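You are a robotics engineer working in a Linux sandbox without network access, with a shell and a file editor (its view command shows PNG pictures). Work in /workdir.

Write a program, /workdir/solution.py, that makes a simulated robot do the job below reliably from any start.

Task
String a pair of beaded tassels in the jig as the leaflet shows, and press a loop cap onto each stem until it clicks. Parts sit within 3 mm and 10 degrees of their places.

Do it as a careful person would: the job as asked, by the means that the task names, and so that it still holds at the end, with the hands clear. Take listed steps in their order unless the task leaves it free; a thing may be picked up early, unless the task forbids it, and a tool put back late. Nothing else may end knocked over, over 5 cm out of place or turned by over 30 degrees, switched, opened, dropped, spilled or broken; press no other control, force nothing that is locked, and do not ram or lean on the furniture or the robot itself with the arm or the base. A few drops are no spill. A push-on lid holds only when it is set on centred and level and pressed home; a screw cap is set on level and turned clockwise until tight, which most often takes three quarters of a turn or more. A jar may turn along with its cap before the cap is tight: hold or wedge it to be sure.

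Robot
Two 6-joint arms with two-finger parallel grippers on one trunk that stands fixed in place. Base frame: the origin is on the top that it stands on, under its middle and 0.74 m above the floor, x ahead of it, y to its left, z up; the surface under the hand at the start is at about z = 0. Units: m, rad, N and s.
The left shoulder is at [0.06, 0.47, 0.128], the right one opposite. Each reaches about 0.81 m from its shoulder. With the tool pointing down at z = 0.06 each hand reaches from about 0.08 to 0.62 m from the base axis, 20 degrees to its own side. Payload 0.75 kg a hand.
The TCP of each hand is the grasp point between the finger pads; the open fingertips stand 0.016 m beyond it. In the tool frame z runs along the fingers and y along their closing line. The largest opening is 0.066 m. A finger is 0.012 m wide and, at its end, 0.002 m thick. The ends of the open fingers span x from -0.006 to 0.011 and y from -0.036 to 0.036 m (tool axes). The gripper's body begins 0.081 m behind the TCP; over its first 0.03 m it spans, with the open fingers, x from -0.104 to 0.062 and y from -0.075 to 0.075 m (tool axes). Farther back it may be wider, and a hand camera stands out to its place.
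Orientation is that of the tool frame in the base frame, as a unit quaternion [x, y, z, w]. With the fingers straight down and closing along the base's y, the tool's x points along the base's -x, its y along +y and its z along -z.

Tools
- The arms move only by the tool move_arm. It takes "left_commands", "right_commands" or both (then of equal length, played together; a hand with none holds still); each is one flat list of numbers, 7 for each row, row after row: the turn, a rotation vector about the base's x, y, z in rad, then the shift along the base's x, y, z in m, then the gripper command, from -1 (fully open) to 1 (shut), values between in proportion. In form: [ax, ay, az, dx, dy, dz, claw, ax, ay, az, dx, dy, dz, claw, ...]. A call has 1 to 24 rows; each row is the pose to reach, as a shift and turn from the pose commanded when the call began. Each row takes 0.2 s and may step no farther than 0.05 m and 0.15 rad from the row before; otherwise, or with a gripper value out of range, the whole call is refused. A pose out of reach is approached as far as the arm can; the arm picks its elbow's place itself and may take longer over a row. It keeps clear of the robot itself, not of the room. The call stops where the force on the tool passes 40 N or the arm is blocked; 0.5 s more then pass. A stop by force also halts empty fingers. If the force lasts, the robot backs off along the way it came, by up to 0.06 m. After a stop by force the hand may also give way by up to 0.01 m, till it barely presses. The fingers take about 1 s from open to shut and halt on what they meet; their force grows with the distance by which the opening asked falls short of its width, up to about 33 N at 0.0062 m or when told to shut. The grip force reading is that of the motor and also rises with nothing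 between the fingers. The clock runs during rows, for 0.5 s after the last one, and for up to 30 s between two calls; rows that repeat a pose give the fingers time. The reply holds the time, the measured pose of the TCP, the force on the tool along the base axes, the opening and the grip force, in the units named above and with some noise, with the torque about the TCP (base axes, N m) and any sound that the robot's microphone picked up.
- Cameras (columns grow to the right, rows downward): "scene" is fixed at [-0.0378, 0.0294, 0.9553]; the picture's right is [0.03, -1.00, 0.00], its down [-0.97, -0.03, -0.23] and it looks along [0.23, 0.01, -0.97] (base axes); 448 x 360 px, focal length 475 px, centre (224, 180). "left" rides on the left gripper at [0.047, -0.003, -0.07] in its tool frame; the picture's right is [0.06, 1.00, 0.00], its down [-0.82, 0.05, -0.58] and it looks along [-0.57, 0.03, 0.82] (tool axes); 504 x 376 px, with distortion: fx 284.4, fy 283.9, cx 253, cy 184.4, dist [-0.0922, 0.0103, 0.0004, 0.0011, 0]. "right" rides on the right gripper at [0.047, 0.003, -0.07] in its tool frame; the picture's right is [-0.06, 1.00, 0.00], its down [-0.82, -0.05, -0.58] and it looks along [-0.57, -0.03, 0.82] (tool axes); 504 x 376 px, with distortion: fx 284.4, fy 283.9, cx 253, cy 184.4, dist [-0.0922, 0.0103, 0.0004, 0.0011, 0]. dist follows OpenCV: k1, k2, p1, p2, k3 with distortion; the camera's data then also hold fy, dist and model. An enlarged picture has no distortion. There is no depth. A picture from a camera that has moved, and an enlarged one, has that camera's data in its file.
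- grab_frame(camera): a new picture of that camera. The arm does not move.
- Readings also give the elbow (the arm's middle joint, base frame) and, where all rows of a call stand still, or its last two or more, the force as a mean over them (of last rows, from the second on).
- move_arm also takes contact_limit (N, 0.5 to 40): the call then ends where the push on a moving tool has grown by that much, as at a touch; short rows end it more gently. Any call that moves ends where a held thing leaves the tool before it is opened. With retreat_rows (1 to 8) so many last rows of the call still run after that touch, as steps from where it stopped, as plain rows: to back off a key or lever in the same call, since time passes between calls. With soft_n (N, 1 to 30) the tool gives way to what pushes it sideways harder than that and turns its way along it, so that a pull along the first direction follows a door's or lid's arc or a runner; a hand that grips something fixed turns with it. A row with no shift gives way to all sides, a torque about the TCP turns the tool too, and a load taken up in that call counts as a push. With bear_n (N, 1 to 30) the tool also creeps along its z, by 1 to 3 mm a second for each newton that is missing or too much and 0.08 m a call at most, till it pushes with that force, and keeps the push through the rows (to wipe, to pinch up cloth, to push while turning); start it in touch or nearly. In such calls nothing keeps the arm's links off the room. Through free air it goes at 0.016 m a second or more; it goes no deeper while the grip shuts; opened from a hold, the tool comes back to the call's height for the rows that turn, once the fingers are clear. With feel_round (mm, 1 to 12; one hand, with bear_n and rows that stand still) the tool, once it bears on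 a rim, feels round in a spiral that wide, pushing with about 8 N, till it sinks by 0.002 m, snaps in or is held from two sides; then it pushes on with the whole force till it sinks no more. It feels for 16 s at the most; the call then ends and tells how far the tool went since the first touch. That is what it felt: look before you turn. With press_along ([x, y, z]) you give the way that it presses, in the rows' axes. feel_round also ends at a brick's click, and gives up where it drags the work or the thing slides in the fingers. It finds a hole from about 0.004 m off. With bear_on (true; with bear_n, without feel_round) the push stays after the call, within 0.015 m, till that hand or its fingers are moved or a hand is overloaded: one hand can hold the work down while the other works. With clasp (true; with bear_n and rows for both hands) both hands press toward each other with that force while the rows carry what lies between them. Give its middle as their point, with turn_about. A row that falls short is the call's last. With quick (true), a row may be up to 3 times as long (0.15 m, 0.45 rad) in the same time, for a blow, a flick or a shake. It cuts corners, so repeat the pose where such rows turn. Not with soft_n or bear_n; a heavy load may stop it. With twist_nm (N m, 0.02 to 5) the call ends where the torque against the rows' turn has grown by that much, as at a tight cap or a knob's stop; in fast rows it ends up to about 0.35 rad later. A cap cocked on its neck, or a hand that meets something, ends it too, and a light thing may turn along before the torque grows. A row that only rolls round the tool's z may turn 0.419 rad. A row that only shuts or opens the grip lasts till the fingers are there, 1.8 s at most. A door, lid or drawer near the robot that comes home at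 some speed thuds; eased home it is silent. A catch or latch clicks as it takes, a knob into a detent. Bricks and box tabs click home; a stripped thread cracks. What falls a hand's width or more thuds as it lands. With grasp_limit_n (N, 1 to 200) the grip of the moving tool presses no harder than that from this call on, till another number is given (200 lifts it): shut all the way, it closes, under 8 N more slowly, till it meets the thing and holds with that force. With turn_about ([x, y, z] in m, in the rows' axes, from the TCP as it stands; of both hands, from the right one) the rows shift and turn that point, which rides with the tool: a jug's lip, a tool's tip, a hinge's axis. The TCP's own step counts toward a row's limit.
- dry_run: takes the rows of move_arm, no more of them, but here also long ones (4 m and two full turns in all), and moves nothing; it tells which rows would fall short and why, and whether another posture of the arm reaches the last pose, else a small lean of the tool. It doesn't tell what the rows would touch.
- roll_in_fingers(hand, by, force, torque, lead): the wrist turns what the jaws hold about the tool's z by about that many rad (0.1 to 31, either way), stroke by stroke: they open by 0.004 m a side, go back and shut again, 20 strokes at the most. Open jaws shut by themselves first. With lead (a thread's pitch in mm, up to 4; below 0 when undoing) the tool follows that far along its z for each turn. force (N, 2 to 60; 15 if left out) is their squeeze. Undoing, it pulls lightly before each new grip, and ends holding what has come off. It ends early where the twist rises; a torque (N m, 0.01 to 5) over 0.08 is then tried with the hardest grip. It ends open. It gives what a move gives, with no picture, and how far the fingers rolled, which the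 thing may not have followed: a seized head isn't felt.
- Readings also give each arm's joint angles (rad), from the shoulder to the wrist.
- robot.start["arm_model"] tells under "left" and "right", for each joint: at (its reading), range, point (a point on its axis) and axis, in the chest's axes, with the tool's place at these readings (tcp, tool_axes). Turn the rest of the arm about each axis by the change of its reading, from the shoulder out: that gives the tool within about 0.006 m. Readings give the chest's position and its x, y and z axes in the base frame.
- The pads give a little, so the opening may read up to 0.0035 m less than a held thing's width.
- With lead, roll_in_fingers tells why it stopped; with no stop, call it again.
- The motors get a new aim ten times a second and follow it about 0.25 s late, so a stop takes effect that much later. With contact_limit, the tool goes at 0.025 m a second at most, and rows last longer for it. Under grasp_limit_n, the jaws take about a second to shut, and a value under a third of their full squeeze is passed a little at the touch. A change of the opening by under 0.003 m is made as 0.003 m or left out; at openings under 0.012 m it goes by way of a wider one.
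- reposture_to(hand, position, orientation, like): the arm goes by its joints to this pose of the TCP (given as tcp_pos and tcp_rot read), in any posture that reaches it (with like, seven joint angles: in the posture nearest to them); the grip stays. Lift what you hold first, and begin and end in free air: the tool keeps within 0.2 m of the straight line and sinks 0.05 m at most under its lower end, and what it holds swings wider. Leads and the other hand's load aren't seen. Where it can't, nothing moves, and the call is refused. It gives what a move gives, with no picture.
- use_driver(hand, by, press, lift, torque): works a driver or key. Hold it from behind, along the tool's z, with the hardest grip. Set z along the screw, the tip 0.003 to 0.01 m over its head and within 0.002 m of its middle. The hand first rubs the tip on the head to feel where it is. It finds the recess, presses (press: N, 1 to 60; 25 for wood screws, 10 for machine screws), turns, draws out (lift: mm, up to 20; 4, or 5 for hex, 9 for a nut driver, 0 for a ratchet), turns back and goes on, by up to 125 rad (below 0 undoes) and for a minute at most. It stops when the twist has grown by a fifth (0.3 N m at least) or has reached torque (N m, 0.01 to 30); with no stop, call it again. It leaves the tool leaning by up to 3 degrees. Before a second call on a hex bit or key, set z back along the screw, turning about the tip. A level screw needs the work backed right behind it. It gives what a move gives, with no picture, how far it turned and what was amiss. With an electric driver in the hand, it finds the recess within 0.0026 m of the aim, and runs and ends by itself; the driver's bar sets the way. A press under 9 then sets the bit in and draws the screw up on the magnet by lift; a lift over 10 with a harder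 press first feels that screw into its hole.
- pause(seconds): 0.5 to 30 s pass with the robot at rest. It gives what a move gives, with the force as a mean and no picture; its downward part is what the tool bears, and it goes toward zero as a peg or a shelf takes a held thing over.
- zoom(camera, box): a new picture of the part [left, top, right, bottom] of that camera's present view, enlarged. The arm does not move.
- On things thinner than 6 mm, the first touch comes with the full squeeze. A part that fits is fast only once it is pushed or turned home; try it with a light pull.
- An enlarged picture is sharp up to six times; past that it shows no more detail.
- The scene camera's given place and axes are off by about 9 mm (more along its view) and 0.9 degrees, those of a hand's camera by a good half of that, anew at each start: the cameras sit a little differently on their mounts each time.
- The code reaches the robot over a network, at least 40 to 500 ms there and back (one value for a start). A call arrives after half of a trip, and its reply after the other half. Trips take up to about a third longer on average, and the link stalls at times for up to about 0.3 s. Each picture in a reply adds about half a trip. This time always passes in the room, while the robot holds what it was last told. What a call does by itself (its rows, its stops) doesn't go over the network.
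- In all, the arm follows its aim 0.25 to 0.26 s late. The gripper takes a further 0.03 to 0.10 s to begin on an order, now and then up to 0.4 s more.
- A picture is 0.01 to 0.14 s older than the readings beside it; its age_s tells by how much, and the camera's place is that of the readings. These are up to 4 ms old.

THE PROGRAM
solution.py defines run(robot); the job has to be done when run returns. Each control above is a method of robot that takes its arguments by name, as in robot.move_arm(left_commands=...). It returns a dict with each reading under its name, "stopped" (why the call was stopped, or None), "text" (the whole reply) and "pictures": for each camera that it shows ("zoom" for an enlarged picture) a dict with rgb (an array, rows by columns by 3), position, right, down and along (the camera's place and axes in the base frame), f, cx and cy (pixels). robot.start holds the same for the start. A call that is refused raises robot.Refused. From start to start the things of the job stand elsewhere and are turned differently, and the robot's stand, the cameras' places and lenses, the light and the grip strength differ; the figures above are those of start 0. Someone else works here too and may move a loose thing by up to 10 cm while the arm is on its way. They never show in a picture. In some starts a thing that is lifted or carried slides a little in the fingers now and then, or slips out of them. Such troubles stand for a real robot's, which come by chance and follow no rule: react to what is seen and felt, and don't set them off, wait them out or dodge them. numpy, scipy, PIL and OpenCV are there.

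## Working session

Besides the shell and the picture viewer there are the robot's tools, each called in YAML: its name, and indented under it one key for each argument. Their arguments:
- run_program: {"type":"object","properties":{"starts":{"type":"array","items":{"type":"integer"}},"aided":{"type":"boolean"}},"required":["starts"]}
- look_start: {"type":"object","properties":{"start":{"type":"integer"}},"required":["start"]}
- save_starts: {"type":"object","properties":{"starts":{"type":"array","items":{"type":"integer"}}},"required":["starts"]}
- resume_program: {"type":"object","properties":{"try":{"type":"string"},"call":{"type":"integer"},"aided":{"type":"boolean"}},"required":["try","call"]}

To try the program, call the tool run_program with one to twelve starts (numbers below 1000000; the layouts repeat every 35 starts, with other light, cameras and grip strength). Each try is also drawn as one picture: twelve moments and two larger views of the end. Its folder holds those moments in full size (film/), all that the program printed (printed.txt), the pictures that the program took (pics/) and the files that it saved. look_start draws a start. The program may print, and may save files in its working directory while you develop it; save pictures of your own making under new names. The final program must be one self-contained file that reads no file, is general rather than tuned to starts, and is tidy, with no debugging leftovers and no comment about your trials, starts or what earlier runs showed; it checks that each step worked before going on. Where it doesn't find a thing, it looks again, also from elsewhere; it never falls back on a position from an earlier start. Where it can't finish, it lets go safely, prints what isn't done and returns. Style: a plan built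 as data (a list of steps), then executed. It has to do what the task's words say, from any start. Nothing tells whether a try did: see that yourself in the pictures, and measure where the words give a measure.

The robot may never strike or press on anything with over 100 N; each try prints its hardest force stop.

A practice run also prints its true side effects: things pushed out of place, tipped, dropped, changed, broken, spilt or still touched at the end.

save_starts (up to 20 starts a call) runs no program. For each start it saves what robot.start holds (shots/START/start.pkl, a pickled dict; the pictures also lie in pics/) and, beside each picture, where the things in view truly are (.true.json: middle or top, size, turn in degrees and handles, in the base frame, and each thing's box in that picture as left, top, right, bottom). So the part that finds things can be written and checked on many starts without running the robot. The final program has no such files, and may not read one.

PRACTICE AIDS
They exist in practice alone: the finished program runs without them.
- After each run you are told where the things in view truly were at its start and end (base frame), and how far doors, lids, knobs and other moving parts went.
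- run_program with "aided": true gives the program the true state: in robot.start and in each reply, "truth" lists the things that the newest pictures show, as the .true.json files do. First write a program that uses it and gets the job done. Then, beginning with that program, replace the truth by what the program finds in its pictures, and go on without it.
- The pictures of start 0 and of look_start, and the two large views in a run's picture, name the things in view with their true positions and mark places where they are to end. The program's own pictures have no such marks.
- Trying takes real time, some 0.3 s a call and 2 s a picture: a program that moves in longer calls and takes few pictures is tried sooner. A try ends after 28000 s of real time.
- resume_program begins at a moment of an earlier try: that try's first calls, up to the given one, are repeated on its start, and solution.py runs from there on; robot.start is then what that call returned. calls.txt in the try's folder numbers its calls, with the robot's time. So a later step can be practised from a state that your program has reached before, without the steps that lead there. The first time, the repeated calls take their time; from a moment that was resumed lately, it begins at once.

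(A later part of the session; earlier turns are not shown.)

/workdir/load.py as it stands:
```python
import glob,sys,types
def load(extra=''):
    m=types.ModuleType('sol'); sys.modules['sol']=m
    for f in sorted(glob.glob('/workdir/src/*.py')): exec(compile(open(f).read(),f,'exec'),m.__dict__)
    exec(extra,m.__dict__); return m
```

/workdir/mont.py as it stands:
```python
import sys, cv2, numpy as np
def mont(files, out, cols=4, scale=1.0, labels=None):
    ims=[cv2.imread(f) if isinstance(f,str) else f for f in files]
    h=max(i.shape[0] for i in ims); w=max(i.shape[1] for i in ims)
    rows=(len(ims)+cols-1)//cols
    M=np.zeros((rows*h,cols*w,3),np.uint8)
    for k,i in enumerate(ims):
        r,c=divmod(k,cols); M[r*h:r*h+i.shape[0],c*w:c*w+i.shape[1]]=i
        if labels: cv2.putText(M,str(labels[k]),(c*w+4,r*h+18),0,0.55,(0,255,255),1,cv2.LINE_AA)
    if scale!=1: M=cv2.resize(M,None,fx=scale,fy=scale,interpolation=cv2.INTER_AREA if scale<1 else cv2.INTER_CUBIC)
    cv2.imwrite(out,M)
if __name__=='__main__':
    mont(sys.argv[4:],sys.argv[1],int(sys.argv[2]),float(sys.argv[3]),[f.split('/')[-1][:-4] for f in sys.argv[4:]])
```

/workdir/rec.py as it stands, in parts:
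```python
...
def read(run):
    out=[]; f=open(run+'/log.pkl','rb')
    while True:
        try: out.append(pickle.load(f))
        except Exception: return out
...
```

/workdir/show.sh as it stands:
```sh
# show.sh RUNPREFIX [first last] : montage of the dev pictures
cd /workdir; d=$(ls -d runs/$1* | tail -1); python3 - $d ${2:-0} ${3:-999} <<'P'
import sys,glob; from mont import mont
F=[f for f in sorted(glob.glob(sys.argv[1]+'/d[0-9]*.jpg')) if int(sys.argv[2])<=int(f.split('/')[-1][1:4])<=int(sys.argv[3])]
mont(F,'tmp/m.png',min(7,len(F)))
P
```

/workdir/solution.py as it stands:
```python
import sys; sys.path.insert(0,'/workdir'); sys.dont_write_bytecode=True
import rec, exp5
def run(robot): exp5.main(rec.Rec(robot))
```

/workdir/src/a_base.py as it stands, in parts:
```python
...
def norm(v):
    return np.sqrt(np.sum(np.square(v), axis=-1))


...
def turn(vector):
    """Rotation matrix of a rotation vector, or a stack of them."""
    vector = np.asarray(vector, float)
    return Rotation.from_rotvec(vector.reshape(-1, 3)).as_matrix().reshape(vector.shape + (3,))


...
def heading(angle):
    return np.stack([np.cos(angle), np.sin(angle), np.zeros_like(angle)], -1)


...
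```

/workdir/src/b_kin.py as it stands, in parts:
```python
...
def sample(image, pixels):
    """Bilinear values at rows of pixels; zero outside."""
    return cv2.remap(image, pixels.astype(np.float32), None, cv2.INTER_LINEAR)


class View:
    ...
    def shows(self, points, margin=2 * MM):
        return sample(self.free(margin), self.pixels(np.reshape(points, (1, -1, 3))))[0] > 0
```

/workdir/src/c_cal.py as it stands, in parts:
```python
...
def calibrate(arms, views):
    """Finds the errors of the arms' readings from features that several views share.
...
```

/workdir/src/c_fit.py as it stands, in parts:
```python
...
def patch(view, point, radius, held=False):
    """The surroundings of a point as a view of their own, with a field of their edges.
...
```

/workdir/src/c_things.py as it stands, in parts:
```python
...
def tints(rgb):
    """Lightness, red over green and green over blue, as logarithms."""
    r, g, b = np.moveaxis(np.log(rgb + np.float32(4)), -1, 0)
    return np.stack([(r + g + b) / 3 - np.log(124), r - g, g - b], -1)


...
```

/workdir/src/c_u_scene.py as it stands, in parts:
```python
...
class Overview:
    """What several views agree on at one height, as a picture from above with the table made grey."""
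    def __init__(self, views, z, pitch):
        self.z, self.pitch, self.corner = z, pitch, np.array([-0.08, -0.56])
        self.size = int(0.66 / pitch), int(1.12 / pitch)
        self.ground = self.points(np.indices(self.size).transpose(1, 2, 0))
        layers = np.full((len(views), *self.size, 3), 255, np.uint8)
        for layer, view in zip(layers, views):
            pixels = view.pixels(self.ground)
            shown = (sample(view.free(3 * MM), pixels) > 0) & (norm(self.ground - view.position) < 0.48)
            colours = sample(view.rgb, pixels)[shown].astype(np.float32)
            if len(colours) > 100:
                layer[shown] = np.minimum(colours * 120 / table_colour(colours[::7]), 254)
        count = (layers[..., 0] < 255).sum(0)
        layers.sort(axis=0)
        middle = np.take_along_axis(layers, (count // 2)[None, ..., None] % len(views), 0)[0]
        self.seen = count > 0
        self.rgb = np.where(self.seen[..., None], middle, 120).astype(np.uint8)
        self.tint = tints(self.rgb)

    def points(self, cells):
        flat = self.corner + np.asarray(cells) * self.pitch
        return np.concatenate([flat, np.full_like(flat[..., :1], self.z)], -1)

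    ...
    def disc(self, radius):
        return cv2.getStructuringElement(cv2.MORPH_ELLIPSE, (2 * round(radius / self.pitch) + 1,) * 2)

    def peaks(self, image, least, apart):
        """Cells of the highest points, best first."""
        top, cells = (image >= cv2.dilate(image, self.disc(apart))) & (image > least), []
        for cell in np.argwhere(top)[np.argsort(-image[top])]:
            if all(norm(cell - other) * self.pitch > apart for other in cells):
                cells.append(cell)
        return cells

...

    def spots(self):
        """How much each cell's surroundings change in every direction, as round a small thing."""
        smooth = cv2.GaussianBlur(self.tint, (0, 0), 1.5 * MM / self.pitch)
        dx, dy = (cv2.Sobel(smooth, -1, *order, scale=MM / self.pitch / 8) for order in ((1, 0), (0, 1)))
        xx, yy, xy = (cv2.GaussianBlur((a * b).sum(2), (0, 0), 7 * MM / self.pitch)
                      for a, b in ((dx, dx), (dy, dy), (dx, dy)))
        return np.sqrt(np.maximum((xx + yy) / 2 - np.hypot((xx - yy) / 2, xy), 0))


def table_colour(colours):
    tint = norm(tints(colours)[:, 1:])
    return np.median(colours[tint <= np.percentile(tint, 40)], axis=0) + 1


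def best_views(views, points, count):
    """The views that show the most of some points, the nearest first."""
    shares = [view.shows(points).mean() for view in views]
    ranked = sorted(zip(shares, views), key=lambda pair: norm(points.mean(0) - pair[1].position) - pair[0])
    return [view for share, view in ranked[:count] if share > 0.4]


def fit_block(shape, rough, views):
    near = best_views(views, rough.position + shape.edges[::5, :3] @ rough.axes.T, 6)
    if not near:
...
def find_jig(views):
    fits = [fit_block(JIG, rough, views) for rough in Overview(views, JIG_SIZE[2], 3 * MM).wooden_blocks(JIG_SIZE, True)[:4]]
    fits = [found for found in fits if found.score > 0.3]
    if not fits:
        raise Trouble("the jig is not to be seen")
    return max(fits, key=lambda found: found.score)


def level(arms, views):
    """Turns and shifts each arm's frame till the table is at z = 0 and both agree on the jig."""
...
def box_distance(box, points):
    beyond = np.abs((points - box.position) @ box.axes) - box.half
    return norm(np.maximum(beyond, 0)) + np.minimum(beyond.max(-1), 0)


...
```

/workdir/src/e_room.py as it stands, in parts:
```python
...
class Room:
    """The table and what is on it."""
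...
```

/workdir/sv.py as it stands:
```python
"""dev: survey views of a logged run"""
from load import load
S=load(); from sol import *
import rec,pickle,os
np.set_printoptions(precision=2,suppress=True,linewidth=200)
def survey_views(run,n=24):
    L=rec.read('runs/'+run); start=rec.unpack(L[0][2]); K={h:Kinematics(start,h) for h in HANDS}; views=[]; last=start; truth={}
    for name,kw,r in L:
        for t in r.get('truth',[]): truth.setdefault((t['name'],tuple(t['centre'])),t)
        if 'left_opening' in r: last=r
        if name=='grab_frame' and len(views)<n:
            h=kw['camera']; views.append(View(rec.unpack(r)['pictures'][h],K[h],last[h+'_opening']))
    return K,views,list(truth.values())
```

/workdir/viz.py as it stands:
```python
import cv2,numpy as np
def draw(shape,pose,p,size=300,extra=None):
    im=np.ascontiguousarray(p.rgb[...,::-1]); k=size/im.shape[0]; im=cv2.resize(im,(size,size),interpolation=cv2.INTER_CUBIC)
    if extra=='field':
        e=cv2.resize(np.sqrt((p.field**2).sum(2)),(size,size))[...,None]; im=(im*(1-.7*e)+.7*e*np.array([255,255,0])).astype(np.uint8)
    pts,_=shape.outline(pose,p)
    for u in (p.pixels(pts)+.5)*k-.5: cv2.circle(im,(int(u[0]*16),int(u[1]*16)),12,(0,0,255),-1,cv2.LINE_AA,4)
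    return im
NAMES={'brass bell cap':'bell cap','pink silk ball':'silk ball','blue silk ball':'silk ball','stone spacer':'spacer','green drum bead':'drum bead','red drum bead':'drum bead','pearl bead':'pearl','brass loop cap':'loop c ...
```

run_program:
  starts: [19]
  aided: true

```text
start 19: the program ran to its end; ended at 311 s after 213 calls; force stops 0; side effects: none; picture: runs/014_start19/film.png
truly, at the start (base frame, m): tassel jig middle [0.272, 0.024, 0.021], turned 65.0 degrees; pink tassel middle [0.309, 0.311, 0.09], turned 90.0 degrees; brass bell cap middle [0.253, 0.311, 0.016], turned 90.0 degrees; pink silk ball middle [0.311, 0.185, 0.02], turned 11.0 degrees; stone spacer middle [0.197, 0.255, 0.013], turned 90.0 degrees; green drum bead middle [0.197, 0.311, 0.019], turned 90.0 degrees; stone spacer middle [0.161, 0.197, 0.005], turned 70.0 degrees; pearl bead middle [0.253, 0.255, 0.015], turned 90.0 degrees; pink tassel middle [0.309, -0.231, 0.09], turned 90.0 degrees; brass bell cap middle [0.253, -0.231, 0.016], turned 90.0 degrees; pink silk ball middle [0.197, -0.175, 0.02], turned 90.0 degrees; stone spacer middle [0.197, -0.119, 0.013], turned 90.0 degrees; green drum bead middle [0.309, -0.175, 0.019], turned 90.0 degrees; stone spacer middle [0.342, -0.129, 0.009], turned 56.0 degrees; pearl bead middle [0.197, -0.231, 0.015], turned 90.0 degrees; brass loop cap middle [0.197, 0.199, 0.02], turned 90.0 degrees
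truly, at the end (base frame, m): tassel jig middle [0.272, 0.024, 0.021], turned 65.0 degrees; pink tassel middle [0.293, 0.069, 0.096], turned 75.0 degrees; brass bell cap middle [0.293, 0.069, 0.084], turned 43.0 degrees; pink silk ball middle [0.293, 0.069, 0.103], turned 1.0 degrees; stone spacer middle [0.294, 0.069, 0.119], turned 95.0 degrees; green drum bead middle [0.293, 0.069, 0.135], turned 63.0 degrees; stone spacer middle [0.293, 0.069, 0.15], turned 81.0 degrees; pearl bead middle [0.294, 0.069, 0.162], turned 73.0 degrees; pink tassel middle [0.309, -0.231, 0.09], turned 90.0 degrees; brass bell cap middle [0.253, -0.231, 0.016], turned 90.0 degrees; pink silk ball middle [0.197, -0.175, 0.02], turned 90.0 degrees; stone spacer middle [0.197, -0.119, 0.013], turned 90.0 degrees; green drum bead middle [0.309, -0.175, 0.019], turned 90.0 degrees; stone spacer middle [0.342, -0.129, 0.009], turned 56.0 degrees; pearl bead middle [0.197, -0.231, 0.015], turned 90.0 degrees; brass loop cap middle [0.293, 0.069, 0.182], turned 90.0 degrees
```

```bash
cd /workdir; d=$(ls -d runs/* | tail -1); echo $d; cut -c1-260 $d/dev.txt | grep -v "examine\|shut\|grasp\|held"; sh show.sh $(basename $d)
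```

```text
runs/014_start19
[37 38s] off [ 6.4 -3.1  0. ] [np.int64(1604), np.int64(1360)]
[37 38s] stone spacer 41 49.68803306959938 0.26068124963910677
[38 60s] ----- tassel
[47 74s] target  #3 score 0.65 at [299.4  66.8  39.8] moved [-0.5  0.7 -0. ] turned 0 tilt 0 
[50 79s] hover miss [ 0.5 -0.1 -0.1] F [8.9, -13.6, 3.9] op 1.2  []
[51 81s] down miss [ 0.5 -0.4  3.6] F [7.4, -10.1, 3.2] op 1.2  []
[52 83s] down miss [-0.3 -0.4  0.5] F [0.9, -2.3, 5.4] op 1.2  []
[56 87s] done #5 [('pink', 0, 0, 96, 0)]
[56 87s] ----- bell cap
[65 102s] target  #8 score 0.69 at [299.9  66.6 177.9] moved [ 0.5 -0.2  0. ] turned 1 tilt 1 
[69 108s] hover miss [ 0.3  0.4 -0.9] F [8.1, -17.3, 5.2] op 23.8  []
[70 110s] down miss [-0.1  0.7 -0.1] F [8.7, -16.9, 3.8] op 23.8  []
[71 113s] down miss [-0.4  0.6  1. ] F [0.3, -2.7, 5.3] op 23.8  []
[75 116s] done #10 [('pink', 0, -1, 96, 0), ('bell', -1, 0, 84, 0)]
[75 116s] ----- silk ball
[84 131s] target  #13 score 0.72 at [300.1  67.  177.9] moved [0.2 0.5 0. ] turned 1 tilt 1 
[86 135s] hover miss [ 0.4 -0.1 -0.3] F [9.8, -16.6, 5.8] op 24.7  []
[87 136s] down miss [0.  0.6 0.8] F [2.9, -2.8, 5.2] op 24.7  []
[88 139s] down miss [-0.3  1.   1.8] F [0.9, -1.8, 4.7] op 24.7  []
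[92 143s] done #15 [('pink', 0, -1, 96, 0), ('bell', -1, 0, 84, 0), ('silk', -1, -1, 104, 0)]
[92 143s] ----- stone spacer
[102 159s] target  #18 score 0.77 at [300.3  66.9 177.9] moved [ 0.1 -0.1 -0. ] turned 1 tilt 1 
[105 164s] hover miss [ 0.1 -0.6  0.7] F [3.7, -7.2, 2.9] op 17.3  []
[106 166s] down miss [-0.9  1.2 -2.9] F [8.9, -16.2, 4.9] op 17.3  []
[107 168s] down miss [-0.8  1.9  0.1] F [1.0, -1.6, 4.4] op 17.3  []
[111 172s] done #20 [('pink', 0, -1, 96, 0), ('bell', -1, 0, 84, 0), ('silk', -1, -1, 104, 0), ('stone', 0, 0, 120, 0)]
[111 172s] ----- drum bead
[123 190s] target  #23 score 0.64 at [300.6  67.3 177.9] moved [0.3 0.4 0. ] turned 0 tilt 0 
[125 194s] hover miss [ 0.2 -0.6  0.3] F [10.4, -19.1, 5.9] op 19.2  []
[126 196s] down miss [-0.2  0.7  0.2] F [9.7, -17.5, 4.6] op 19.2  []
[127 198s] down miss [-0.8  1.6 -0. ] F [3.0, -6.2, 4.9] op 19.2  []
[131 202s] done #25 [('pink', 0, 0, 96, 0), ('bell', -1, 0, 84, 0), ('silk', -1, -1, 104, 0), ('stone', 0, 0, 120, 0), ('drum', 0, -1, 135, 0)]
[131 202s] ----- stone spacer
[142 218s] target  #28 score 0.67 at [299.3  67.5 177.9] moved [-1.2  0.2  0. ] turned 1 tilt 1 
[148 227s] hover miss [-0.7  0.7 -0.4] F [-1.2, 2.1, -0.2] op 17.3  []
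[149 229s] down miss [-0.9  0.5 -3.2] F [6.4, -10.6, 3.7] op 17.3  []
[150 231s] down miss [-0.8  1.2 -0.8] F [3.5, -5.2, 4.2] op 17.3  []
[154 235s] done #30 [('pink', 0, 0, 96, 0), ('bell', -1, 0, 84, 0), ('silk', -1, -1, 104, 0), ('stone', 0, 0, 120, 0), ('drum', 0, -1, 135, 0), ('stone', 0, 0, 151, 0)]
[154 235s] ----- pearl
[164 250s] target  #33 score 0.66 at [300.2  66.8 177.9] moved [ 0.9 -0.7  0. ] turned 1 tilt 1 
[167 256s] hover miss [-0.1 -0.  -0.7] F [8.7, -15.9, 4.8] op 15.8  []
[168 257s] down miss [ 0.  -0.4 -1.6] F [9.5, -16.3, 4.0] op 15.8  []
[169 259s] down miss [-0.5  0.  -1.9] F [8.6, -16.0, 3.8] op 15.8  []
[173 262s] done #35 [('pink', 0, -1, 96, 0), ('bell', -1, 0, 84, 0), ('silk', -1, -1, 103, 0), ('stone', 0, 0, 119, 0), ('drum', 0, -1, 135, 0), ('stone', -1, 0, 150, 0), ('pearl', 0, -1, 162, 0)]
[173 262s] -----cap
[184 277s] target  #38 score 0.68 at [300.2  66.7 177.9] moved [ 0.  -0.1  0. ] turned 3 tilt 3 
[187 282s] hover miss [ 0.1 -0.6  1. ] F [8.5, -14.9, 5.1] op 12.2  []
[189 285s] down miss [-0.1  0.6 -2.2] F [6.1, -10.5, 5.2] op 12.0  []
[189 285s]    d 7 lag [-0.5  0.  -7.4  2.1  4.3  3.4] ['stopped', 'text', 'clock', 'truth', 'pictures']
[190 286s] down miss [-0.4  0.  -1.1] F [9.0, -15.7, 5.4] op 12.0  []
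[190 286s]    d 10 lag [-0.   0.7 -4.6 -1.6  3.4  3.6] ['stopped', 'text', 'clock', 'truth', 'pictures']
[191 286s] [('pink', 0, -1, 96, 0), ('bell', -1, -1, 84, 0), ('silk', 0, -1, 103, 0), ('stone', 0, 0, 119, 0), ('drum', 0, -1, 135, 0), ('stone', 0, -1, 150, 0), ('pearl', 0, -1, 162, 0), ('loop', 0, -1, 183, 1)]
[192 288s] down miss [-0.2 -0.2  1.6] F [6.4, -14.4, 4.8] op 12.0  []
[192 288s]    d 13 lag [-0.4  6.  -4.  -0.5  5.3  1.6] ['stopped', 'text', 'clock', 'truth', 'pictures']
[193 289s] down miss [-0.3 -0.1  4.5] F [8.5, -13.7, 8.0] op 12.0  []
[193 289s]    d 16 lag [-0.7  9.8 -0.2  0.1  1.7  3. ] ['stopped', 'text', 'clock', 'truth', 'pictures']
[194 291s] down miss [-0.3 -0.   7.5] F [6.8, -12.2, 8.3] op 12.0  []
[194 291s]    d 19 lag [-0.4 17.  -1.7 -0.8  4.2  3.2] ['stopped', 'text', 'clock', 'truth', 'pictures']
[195 291s] [('pink', 0, -1, 96, 0), ('bell', -1, -1, 84, 0), ('silk', 0, -1, 103, 0), ('stone', 0, -1, 119, 0), ('drum', 0, -1, 135, 0), ('stone', 0, -1, 150, 0), ('pearl', 0, -1, 162, 0), ('loop', 0, -1, 183, 1)]
[196 292s] down miss [-0.4  0.1 10.2] F [5.5, -10.8, 11.9] op 12.0  []
[196 292s]    d 22 lag [ 0.3 21.2  0.9 -2.2  1.7  2.2] ['stopped', 'text', 'clock', 'truth', 'pictures']
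[197 294s] down miss [-0.2 -0.2 13. ] F [5.5, -11.0, 13.0] op 12.0  []
[197 294s]    d 25 lag [-0.2 27.   1.2 -1.1  3.5  4.5] ['stopped', 'text', 'clock', 'truth', 'pictures']
[198 295s] down miss [ 0.2 -0.7 16. ] F [5.4, -10.2, 15.5] op 12.0  []
[198 295s]    d 28 lag [ 0.3 31.6  3.6 -2.   4.7  5. ] ['stopped', 'text', 'clock', 'truth', 'pictures']
[199 295s] [('pink', 0, -1, 96, 1), ('bell', 0, -1, 84, 1), ('silk', 0, -2, 103, 1), ('stone', 1, -1, 119, 1), ('drum', 0, -2, 135, 1), ('stone', 0, -2, 150, 1), ('pearl', 1, -2, 162, 1), ('loop', 1, -2, 182, 2)]
[200 297s] down miss [ 0.6 -0.5 18.3] F [0.7, -3.3, 18.4] op 12.0  ['heard: snap']
[200 297s]    d 31 lag [ 0.8 37.   3.  -1.2  5.9  5.4] ['stopped', 'text', 'clock', 'heard', 'truth', 'pictures']
[201 298s] down miss [ 1.4 -1.4 21.1] F [4.0, -6.4, 22.7] op 12.0  []
[201 298s]    d 34 lag [ 0.  37.8 10.8  1.6  3.   6.2] ['stopped', 'text', 'clock', 'truth', 'pictures']
[202 300s] down miss [ 2.2 -2.3 24.1] F [3.3, -8.0, 26.5] op 12.0  []
[202 300s]    d 37 lag [ 0.8 42.5 13.3  1.   6.   6.9] ['stopped', 'text', 'clock', 'truth', 'pictures']
[203 300s] [('pink', 2, -3, 96, 1), ('bell', 1, -2, 84, 1), ('silk', 1, -3, 103, 1), ('stone', 2, -3, 119, 1), ('drum', 2, -3, 134, 1), ('stone', 2, -3, 150, 1), ('pearl', 3, -4, 161, 1), ('loop', 2, -4, 181, 2)]
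[204 301s] down miss [ 1.8 -1.6 25.1] F [4.5, -8.2, 26.0] op 12.0  []
[204 301s]    d 40 lag [ 0.8 46.2 11.1  1.   4.5  6.7] ['stopped', 'text', 'clock', 'truth', 'pictures']
[205 302s] down miss [ 1.8 -2.2 26.6] F [2.2, -5.3, 26.7] op 12.0  []
[205 302s]    d 43 lag [-0.  46.4 15.6  1.3  1.7  5.9] ['stopped', 'text', 'clock', 'truth', 'pictures']
[206 304s] down miss [ 1.3 -1.8 25.6] F [3.4, -7.4, 26.8] op 11.8  []
[206 304s]    d 46 lag [-0.4 47.7 10.4  1.   3.7  6.8] ['stopped', 'text', 'clock', 'truth', 'pictures']
[207 304s] [('pink', 1, -2, 96, 1), ('bell', 0, -2, 84, 1), ('silk', 1, -3, 103, 1), ('stone', 2, -2, 119, 1), ('drum', 1, -3, 135, 1), ('stone', 2, -3, 150, 1), ('pearl', 2, -4, 162, 1), ('loop', 1, -3, 181, 3)]
[208 306s] down miss [ 1.7 -3.  28.3] F [2.3, -6.6, 34.6] op 12.0  []
[208 306s]    d 49 lag [-0.4 50.7 14.2  0.2  5.   5.2] ['stopped', 'text', 'clock', 'truth', 'pictures']
[213 311s] done #45 [('pink', 0, -1, 96, 0), ('bell', 0, -1, 84, 0), ('silk', 0, -1, 103, 0), ('stone', 1, -1, 119, 0), ('drum', 0, -1, 135, 0), ('stone', 0, -1, 150, 0), ('pearl', 1, -1, 162, 0), ('loop', 0, -1, 182, 0)]
```

View /workdir/tmp/m.png

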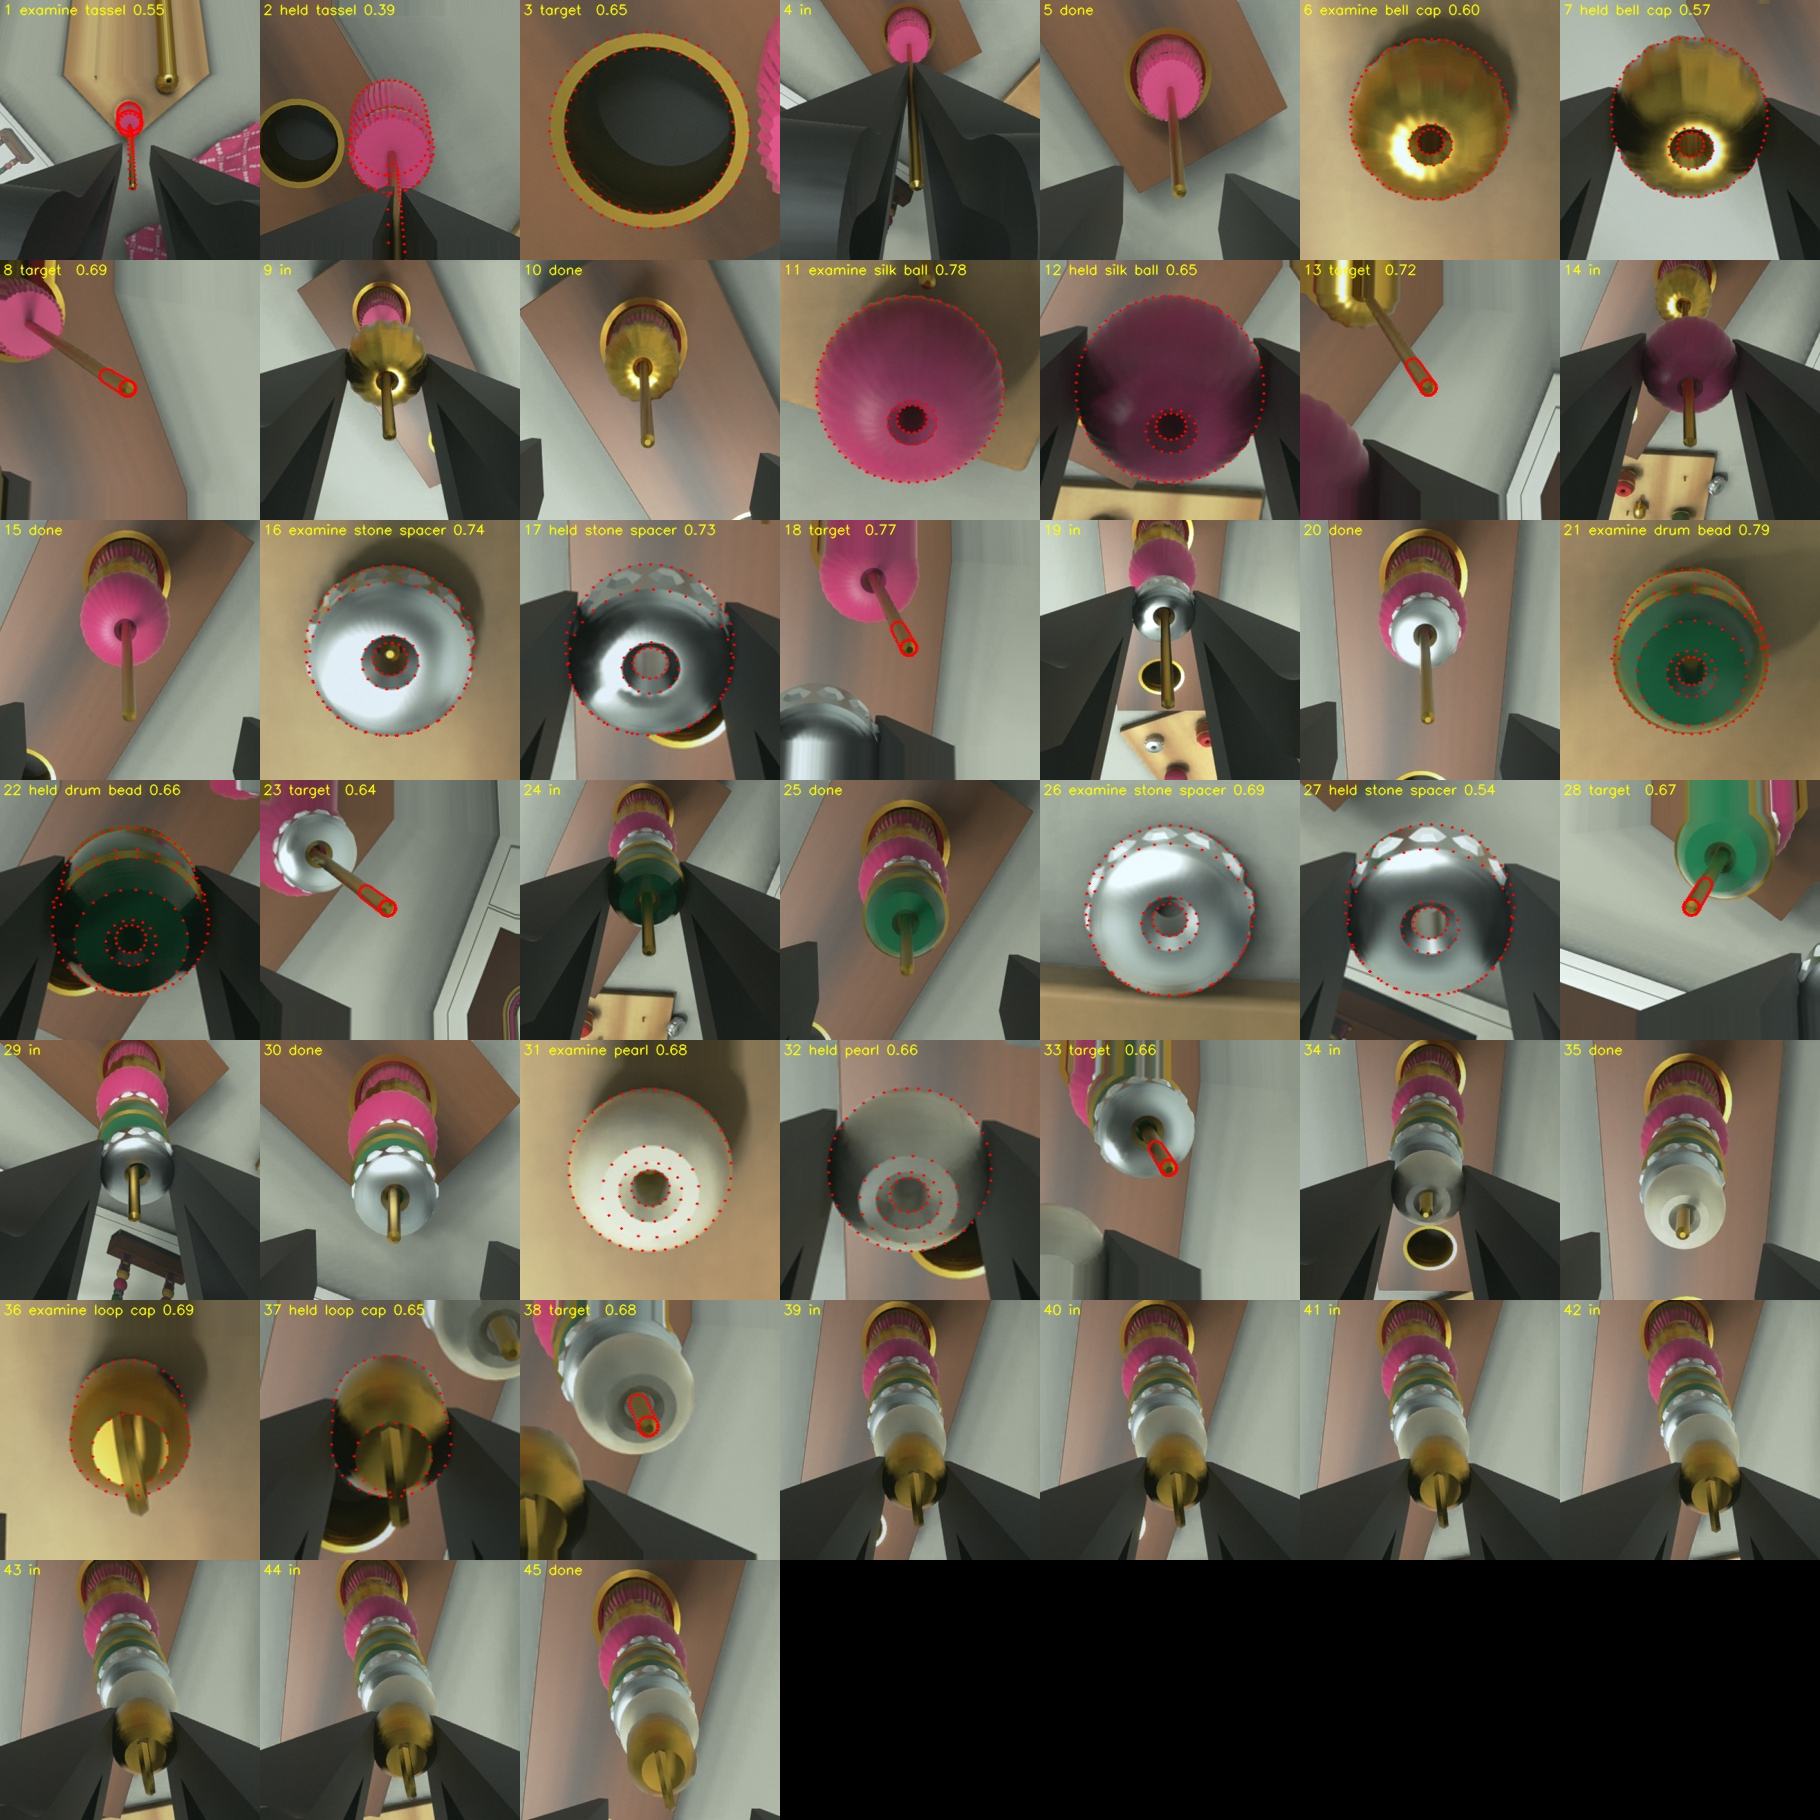

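```bash
cd /workdir; ls -l --time-style=full-iso runs/011*/ runs/012*/ runs/014*/{solution.py,dev.txt,film.png,d001*,d006*,d011*,d016*,d021*,d026*,d031*,d036*} | awk '{print $7,$9}' | cut -c1-8,19-; python3 - <<'E'
import rec
L=rec.read('runs/014_start19')
print([(i,r['heard']) for i,(n,k,r) in enumerate(L) if 'heard' in r])
E
```

```text
08:54:47 runs/014_start19/d001_examine.jpg
08:55:19 runs/014_start19/d006_examine.jpg
08:55:56 runs/014_start19/d011_examine.jpg
08:56:30 runs/014_start19/d016_examine.jpg
08:57:05 runs/014_start19/d021_examine.jpg
08:57:50 runs/014_start19/d026_examine.jpg
08:58:33 runs/014_start19/d031_examine.jpg
08:59:09 runs/014_start19/d036_examine.jpg
09:01:13 runs/014_start19/dev.txt
00:00:00 runs/014_start19/film.png
08:53:19 runs/014_start19/solution.py
 
 
 
00:00:00 calls.txt
08:24:15 film
00:00:00 film.png
08:24:08 log.pkl
08:23:16 pics
08:24:08 printed.txt
08:23:15 solution.py
 
 
 
00:00:00 calls.txt
08:25:27 film
00:00:00 film.png
08:25:21 log.pkl
08:24:36 pics
08:25:21 printed.txt
08:24:35 solution.py
[(200, 'snap')]
```

```bash
cd /workdir; python3 - <<'E'
s=open('src/c_u_scene.py').read()
a=s.index("    def spots(self):"); b=s.index("def table_colour")
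s=s[:a]+'''    def spots(self):
        """How much, in most views, a cell's surroundings change in every direction, as round a small thing."""
        layers = []
        for view in self.views:
            rgb, shown = self.flattened(view)
            smooth = cv2.GaussianBlur(tints(rgb), (0, 0), 1.2 * MM / self.pitch)
            dx, dy = (cv2.Sobel(smooth, -1, *order, scale=MM / self.pitch / 8) for order in ((1, 0), (0, 1)))
            inner = cv2.erode(np.float32(shown), self.disc(4 * MM))
            xx, yy, xy = (cv2.GaussianBlur((a * b).sum(2) * inner, (0, 0), 6 * MM / self.pitch)
                          for a, b in ((dx, dx), (dy, dy), (dx, dy)))
            least = np.sqrt(np.maximum((xx + yy) / 2 - np.hypot((xx - yy) / 2, xy), 0))
            layers.append(np.where(cv2.erode(inner, self.disc(4 * MM)) > 0, np.minimum(least * 3000, 254), 255))
        return median_shown(np.array(layers, np.uint8)[..., None], 0)[..., 0] / np.float32(100)


def median_shown(layers, otherwise):
    """The median of some pictures, in which 255 stands for not shown."""
    count = (layers[..., :1] < 255).sum(0)
    middle = np.take_along_axis(np.sort(layers, axis=0), count[None] // 2 % len(layers), 0)[0]
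    return np.where(count > 0, middle, otherwise).astype(np.uint8)


'''+s[b:]
a=s.index("        layers = np.full((len(views)"); b=s.index("    def points(self, cells)")
s=s[:a]+'''        layers = np.full((len(views), *self.size, 3), 255, np.uint8)
        for layer, view in zip(layers, views):
            rgb, shown = self.flattened(view)
            if shown.sum() > 100:
                layer[shown] = np.minimum(rgb[shown] * (120 / table_colour(rgb[shown][::7])), 254)
        self.tint = tints(median_shown(layers, 120))

    def flattened(self, view):
        """One view's picture of the cells, and which of them it shows."""
        pixels = view.pixels(self.ground)
        return sample(view.rgb, pixels), (sample(view.free(3 * MM), pixels) > 0) & (norm(self.ground - view.position) < 0.48)

'''+s[b:]
s=s.replace("self.z, self.pitch, self.corner = z, pitch,","self.views, self.z, self.pitch, self.corner = views, z, pitch,")
open('src/c_u_scene.py','w').write(s)
E
cat > t_scene.py <<'E'
from sv import *
import sys
for run in sys.argv[1:]:
    K,views,T=survey_views(run); A=list(K.values()); P,ag=calibrate(A,views)
    m=level(A,views); P=P@turn(m[:3]).T+m[3:]
    pickle.dump((K,views,T,P,None,None,None),open(f'tmp/{run}.pkl','wb')); print(run,ag,len(T))
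E
python3 t_scene.py 010_start4 010_start6 010_start9 010_start10 014_start19
cat > t_det.py <<'E'
from sv import *
from viz import NAMES
from mont import mont
import time,sys,glob
ims=[]
for f in sorted(glob.glob('tmp/0*.pkl')):
    K,views,T,P,*_=pickle.load(open(f,'rb')); R=Room([],views,P); t0=time.time()
    o=Overview(views,.011,1.5*MM); sp=o.spots()
    off=R.jig.position-[t for t in T if 'jig' in t['name']][0]['centre']; off[2]=0
    free=(R.clutter>10*MM)&np.all([box_distance(b,o.ground)>3*MM for b in R.boxes[:2]],0)&(o.ground[...,0]>0)
    for x,y,r,_ in ROBOT_COLUMNS: free&=norm(o.ground[...,:2]-[x,y])>r
    tr=[];fa=[];used=set()
    for c in o.peaks(sp*free,.1,.013):
        p=o.points(c); d=[norm((p-off-t['centre'])[:2]) for t in T]; k=np.argmin(d)
        if d[k]<.012 and 'jig' not in T[k]['name']: used.add(k); tr.append((T[k]['name'].split()[-2][:3],round(float(sp[tuple(c)]),2),int(d[k]*1e3)))
        else: fa.append(round(float(sp[tuple(c)]),2))
    print(f[4:-4],[x for x in tr if x[0] in('sto','pea')],'min',min(tr,key=lambda x:x[1]),'false',fa[:7],len(fa),'missed',[t['name'] for k,t in enumerate(T) if k not in used and t['name'] in NAMES])
    ims.append(cv2.cvtColor(np.uint8(np.clip(sp*(0.3+.7*free)*200,0,255)),cv2.COLOR_GRAY2BGR)[::-1,::-1][60:,80:-80])
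mont(ims[:6],'tmp/m.png',3)
E
python3 t_det.py
```

```text
008_start22 [('pea', 2.03, 1), ('sto', 1.73, 3), ('sto', 1.68, 4), ('pea', 1.62, 1), ('sto', 1.57, 5), ('sto', 1.36, 6)] min ('sto', 1.36, 6) false [2.54, 2.07, 1.84, 1.83, 1.5, 1.38, 1.31] 192 missed []
008_start3 [('sto', 2.54, 1), ('sto', 2.41, 2), ('pea', 2.08, 2), ('sto', 1.78, 3), ('pea', 1.21, 6), ('sto', 1.12, 6)] min ('sto', 1.12, 6) false [2.54, 2.54, 2.17, 2.03, 2.01, 1.92, 1.39] 96 missed []
009_start1 [('sto', 1.8, 2), ('sto', 1.61, 2), ('sto', 1.38, 3), ('pea', 1.29, 1), ('pea', 1.15, 6)] min ('pea', 1.15, 6) false [1.79, 1.62, 1.6, 1.46, 1.4, 1.37, 1.25] 78 missed ['stone spacer']
009_start15 [('sto', 2.32, 1), ('sto', 2.16, 2), ('sto', 1.96, 0), ('pea', 1.68, 2), ('pea', 1.46, 1), ('sto', 1.22, 10)] min ('sto', 1.22, 10) false [2.54, 2.35, 2.3, 2.06, 1.98, 1.91, 1.51] 108 missed []
010_start11 [('sto', 1.93, 3), ('sto', 1.79, 2), ('pea', 1.78, 3), ('pea', 1.7, 5), ('sto', 1.39, 3)] min ('sto', 1.39, 3) false [2.29, 2.08, 1.69, 1.69, 1.58, 1.38, 1.36] 304 missed ['stone spacer']
010_start12 [('sto', 2.41, 1), ('sto', 2.37, 2), ('pea', 2.16, 2), ('sto', 1.91, 3), ('sto', 1.77, 2), ('pea', 1.69, 2)] min ('pea', 1.69, 2) false [2.54, 2.49, 1.96, 1.95, 1.82, 1.78, 1.74] 128 missed []
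010_start5 [('sto', 1.84, 0), ('sto', 1.62, 3), ('sto', 1.6, 2), ('sto', 1.49, 2), ('pea', 1.44, 4), ('pea', 1.34, 1)] min ('pea', 1.34, 1) false [2.08, 2.06, 1.81, 1.81, 1.71, 1.65, 1.53] 86 missed []
010_start7 [('sto', 2.03, 1), ('sto', 1.95, 0), ('pea', 1.87, 1), ('sto', 1.81, 2), ('pea', 1.71, 0), ('sto', 1.71, 1)] min ('pin', 1.48, 6) false [2.48, 2.22, 2.11, 1.94, 1.92, 1.63, 1.63] 207 missed []Traceback (most recent call last):
  File "/workdir/t_scene.py", line 4, in <module>
    K,views,T=survey_views(run); A=list(K.values()); P,ag=calibrate(A,views)
                                                          ~~~~~~~~~^^^^^^^^^
  File "/workdir/src/c_cal.py", line 118, in calibrate
    fingertips = [tip for arm in arms for tip in find_fingertips([v for v in views if v.kinematics is arm])]
                                                 ~~~~~~~~~~~~~~~^^^^^^^^^^^^^^^^^^^^^^^^^^^^^^^^^^^^^^^^^^^
  File "/workdir/src/c_cal.py", line 49, in find_fingertips
    grey = np.percentile([view.rgb.mean(2) for view in views], 85, axis=0).astype(np.float32)
           ~~~~~~~~~~~~~^^^^^^^^^^^^^^^^^^^^^^^^^^^^^^^^^^^^^^^^^^^^^^^^^^
    return _quantile_unchecked(
        a, q, axis, out, overwrite_input, method, keepdims, weights)
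    return _ureduce(a,
                    func=_quantile_ureduce_func,
    ...<5 lines>...
                    overwrite_input=overwrite_input,
                    method=method)
    r = func(a, **kwargs)
    result = _quantile(arr,
                       quantiles=q,
    ...<2 lines>...
                       out=out,
                       weights=wgt)
    slices_having_nans = np.isnan(arr[-1, ...])
                                  ~~~^^^^^^^^^
IndexError: index -1 is out of bounds for axis 0 with size 0
```

View /workdir/tmp/m.png

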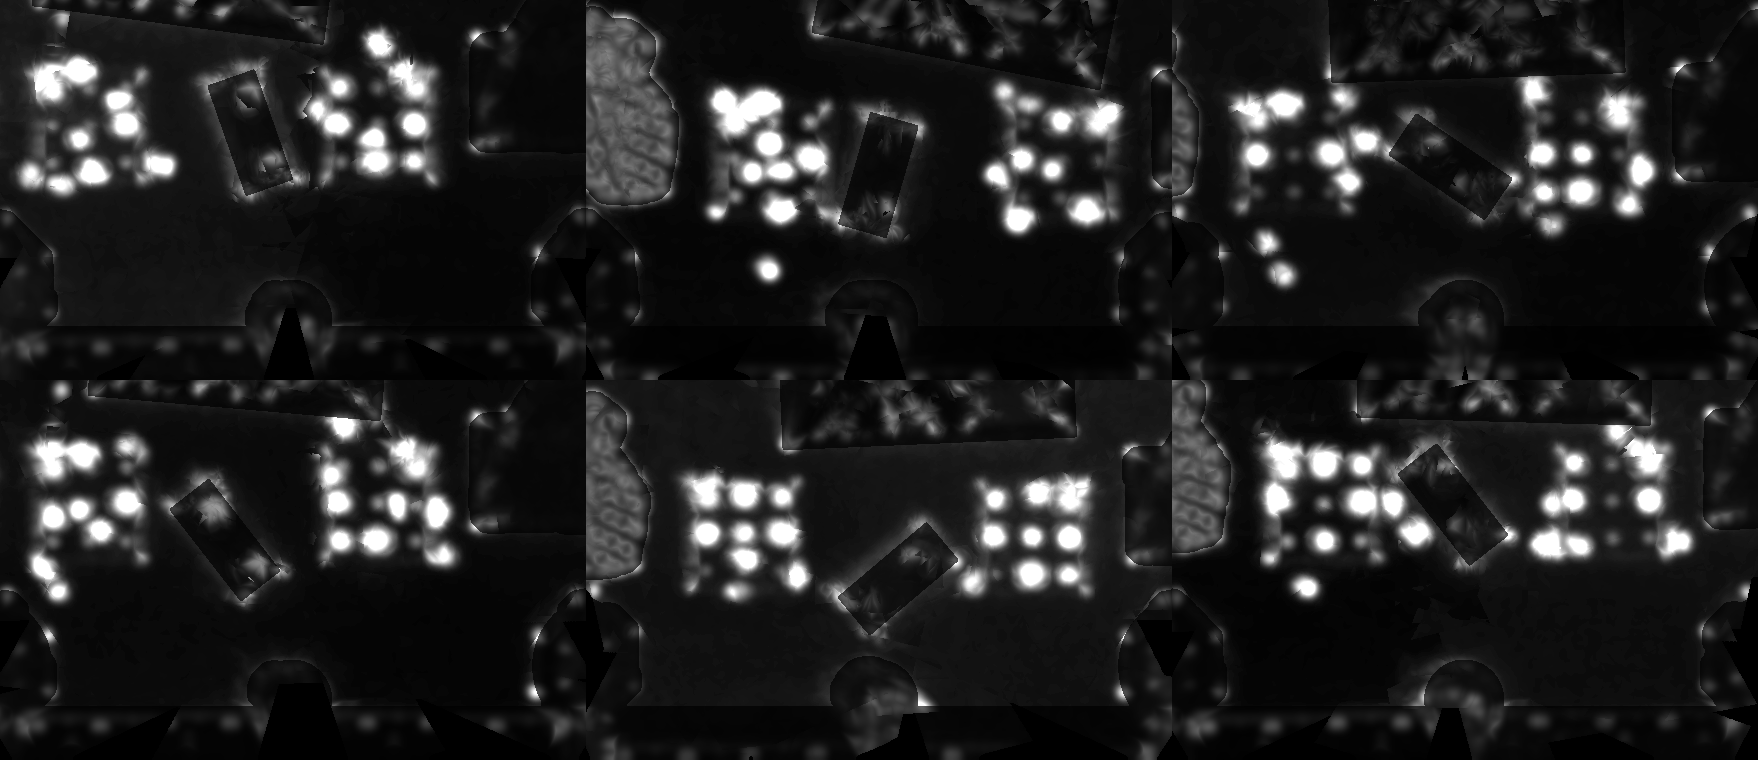

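```bash
cd /workdir; python3 t_scene.py 014_start19; python3 - <<'E'
from sv import *
from mont import mont
import glob
rows=[]
for f in sorted(glob.glob('tmp/0*.pkl')):
    K,views,T,P,*_=pickle.load(open(f,'rb')); jig=find_jig(views)
    off=jig.position-[t for t in T if 'jig' in t['name']][0]['centre']; off[2]=0
    for t in T:
        if t['name'] in('stone spacer','pearl bead') and 5<t['tilt']<175 or t['name']=='stone spacer' and t['centre'][2]<.006:
            c=np.array(t['centre'])+off; V=best_views(views,c+12*MM*heading(np.arange(6)),6)
            ims=[cv2.resize(patch(v,c,.022).rgb[...,::-1],(90,90),interpolation=cv2.INTER_CUBIC) for v in V]
            rows.append(np.hstack(ims+[np.zeros((90,90,3),np.uint8)]*(6-len(ims))+[np.zeros((90,10,3),np.uint8)]))
mont(rows,'tmp/m.png',3); print(len(rows))
E
```

```text
014_start19 [np.int64(1604), np.int64(1360)] 162
22
```

View /workdir/tmp/m.png

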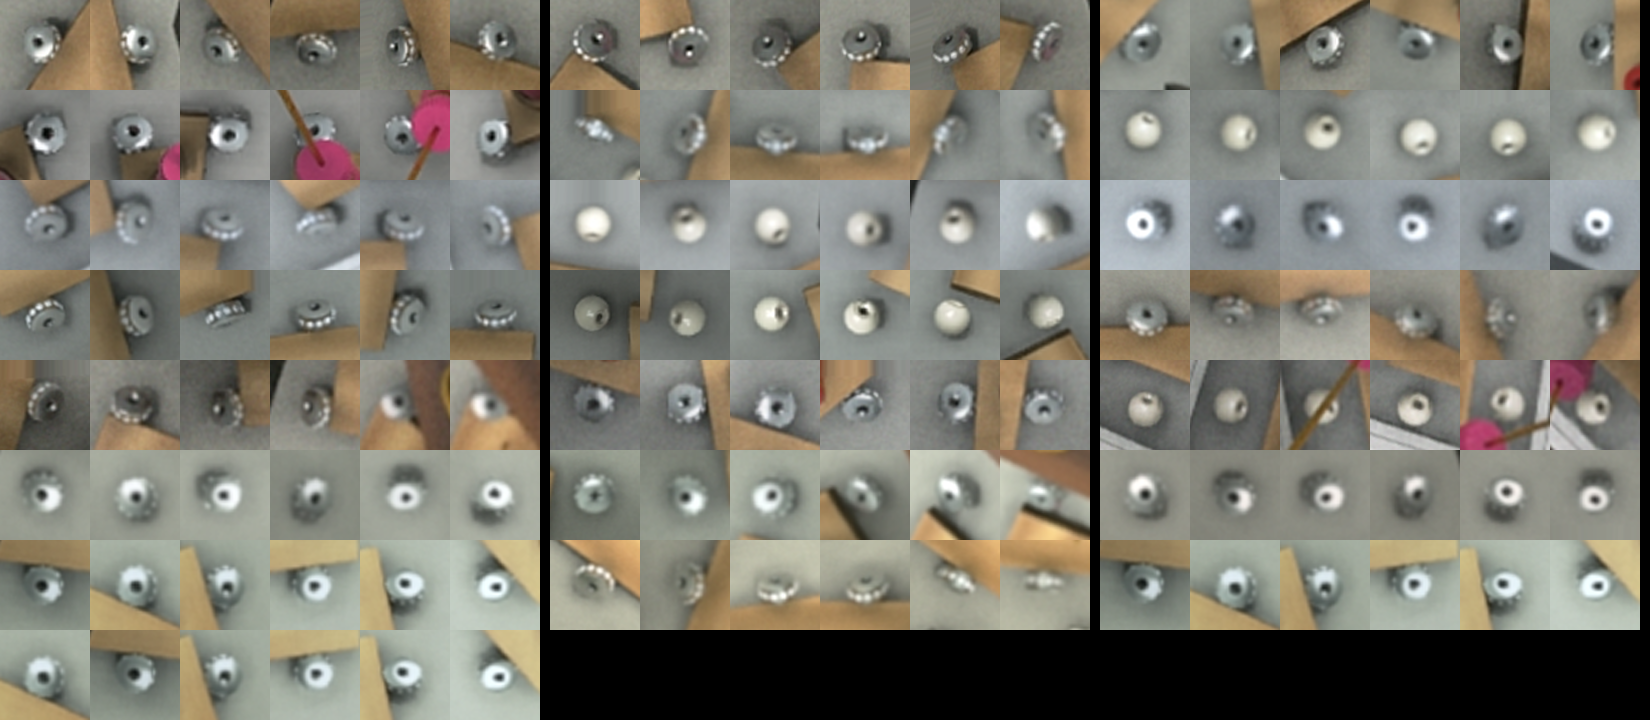

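```bash
cd /workdir; python3 - <<'E'
s=open('src/c_u_scene.py').read()
a=s.index("    def spots(self):"); b=s.index("def median_shown")
s=s[:a]+'''    def glints(self):
        """How much, in most views, the grey round a cell changes in every direction, as on a small plain thing."""
        layers = []
        for rgb in self.layers:
            tint = cv2.GaussianBlur(tints(rgb), (0, 0), 0.8 * MM / self.pitch)
            shown = cv2.erode(np.float32(rgb[..., 0] < 255), self.disc(4 * MM))
            grey = cv2.erode(np.float32(norm(tint[..., 1:]) < 0.2), self.disc(1.5 * MM)) * shown
            dx, dy = (np.tanh(8 * slope * MM / self.pitch) * grey for slope in np.gradient(tint[..., 0]))
            xx, yy, xy = (cv2.GaussianBlur(a * b, (0, 0), 5 * MM / self.pitch) for a, b in ((dx, dx), (dy, dy), (dx, dy)))
            least = np.sqrt(np.maximum((xx + yy) / 2 - np.hypot((xx - yy) / 2, xy), 0))
            layers.append(np.where(cv2.erode(shown, self.disc(4 * MM)) > 0, np.minimum(least * 500, 254), 255))
        return cv2.GaussianBlur(median_shown(np.uint8(layers)[..., None], 0)[..., 0] / np.float32(100), (0, 0), 1)


'''+s[b:]
a=s.index("        layers = np.full((len(views)"); b=s.index("    def points(self, cells)")
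s=s[:a]+'''        self.layers = np.full((len(views), *self.size, 3), 255, np.uint8)
        for layer, view in zip(self.layers, views):
            pixels = view.pixels(self.ground)
            shown = (sample(view.free(3 * MM), pixels) > 0) & (norm(self.ground - view.position) < 0.48)
            colours = sample(view.rgb, pixels)[shown].astype(np.float32)
            if len(colours) > 100:
                layer[shown] = np.minimum(colours * 120 / table_colour(colours[::7]), 254)
        self.tint = tints(median_shown(self.layers, 120))

'''+s[b:]
s=s.replace("self.views, self.z, self.pitch, self.corner = views, z, pitch,","self.z, self.pitch, self.corner = z, pitch,")
open('src/c_u_scene.py','w').write(s)
s=open('sv.py').read()
s=s.replace("for t in r.get('truth',[]): truth","for t in r.get('truth',[]) if len(views)<n else []: truth")
open('sv.py','w').write(s)
E
python3 t_scene.py 014_start19; sed -i 's/o.spots()/o.glints()/; s/Overview(views,.011,1.5\*MM)/Overview(views,.011,1.2*MM)/; s/,.1,.013)/,.15,.013)/; s/\[60:,80:-80\]/[80:,150:-150]/; s/,.min.,min(tr,key=lambda x:x\[1\])/,"col",[x for x in tr if x[0] not in("sto","pea")][:2]/; s/t\[.name.\] in NAMES/t["name"][:3] in ("sto","pea")/' t_det.py; python3 t_det.py
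```

```text
014_start19 [np.int64(1604), np.int64(1360)] 16Traceback (most recent call last):
  File "/workdir/t_det.py", line 10, in <module>
    free=(R.clutter>10*MM)&np.all([box_distance(b,o.ground)>3*MM for b in R.boxes[:2]],0)&(o.ground[...,0]>0)
         ~~~~~~~~~~~~~~~~~^~~~~~~~~~~~~~~~~~~~~~~~~~~~~~~~~~~~~~~~~~~~~~~~~~~~~~~~~~~~~~~
ValueError: operands could not be broadcast together with shapes (440,746) (550,933) 
```

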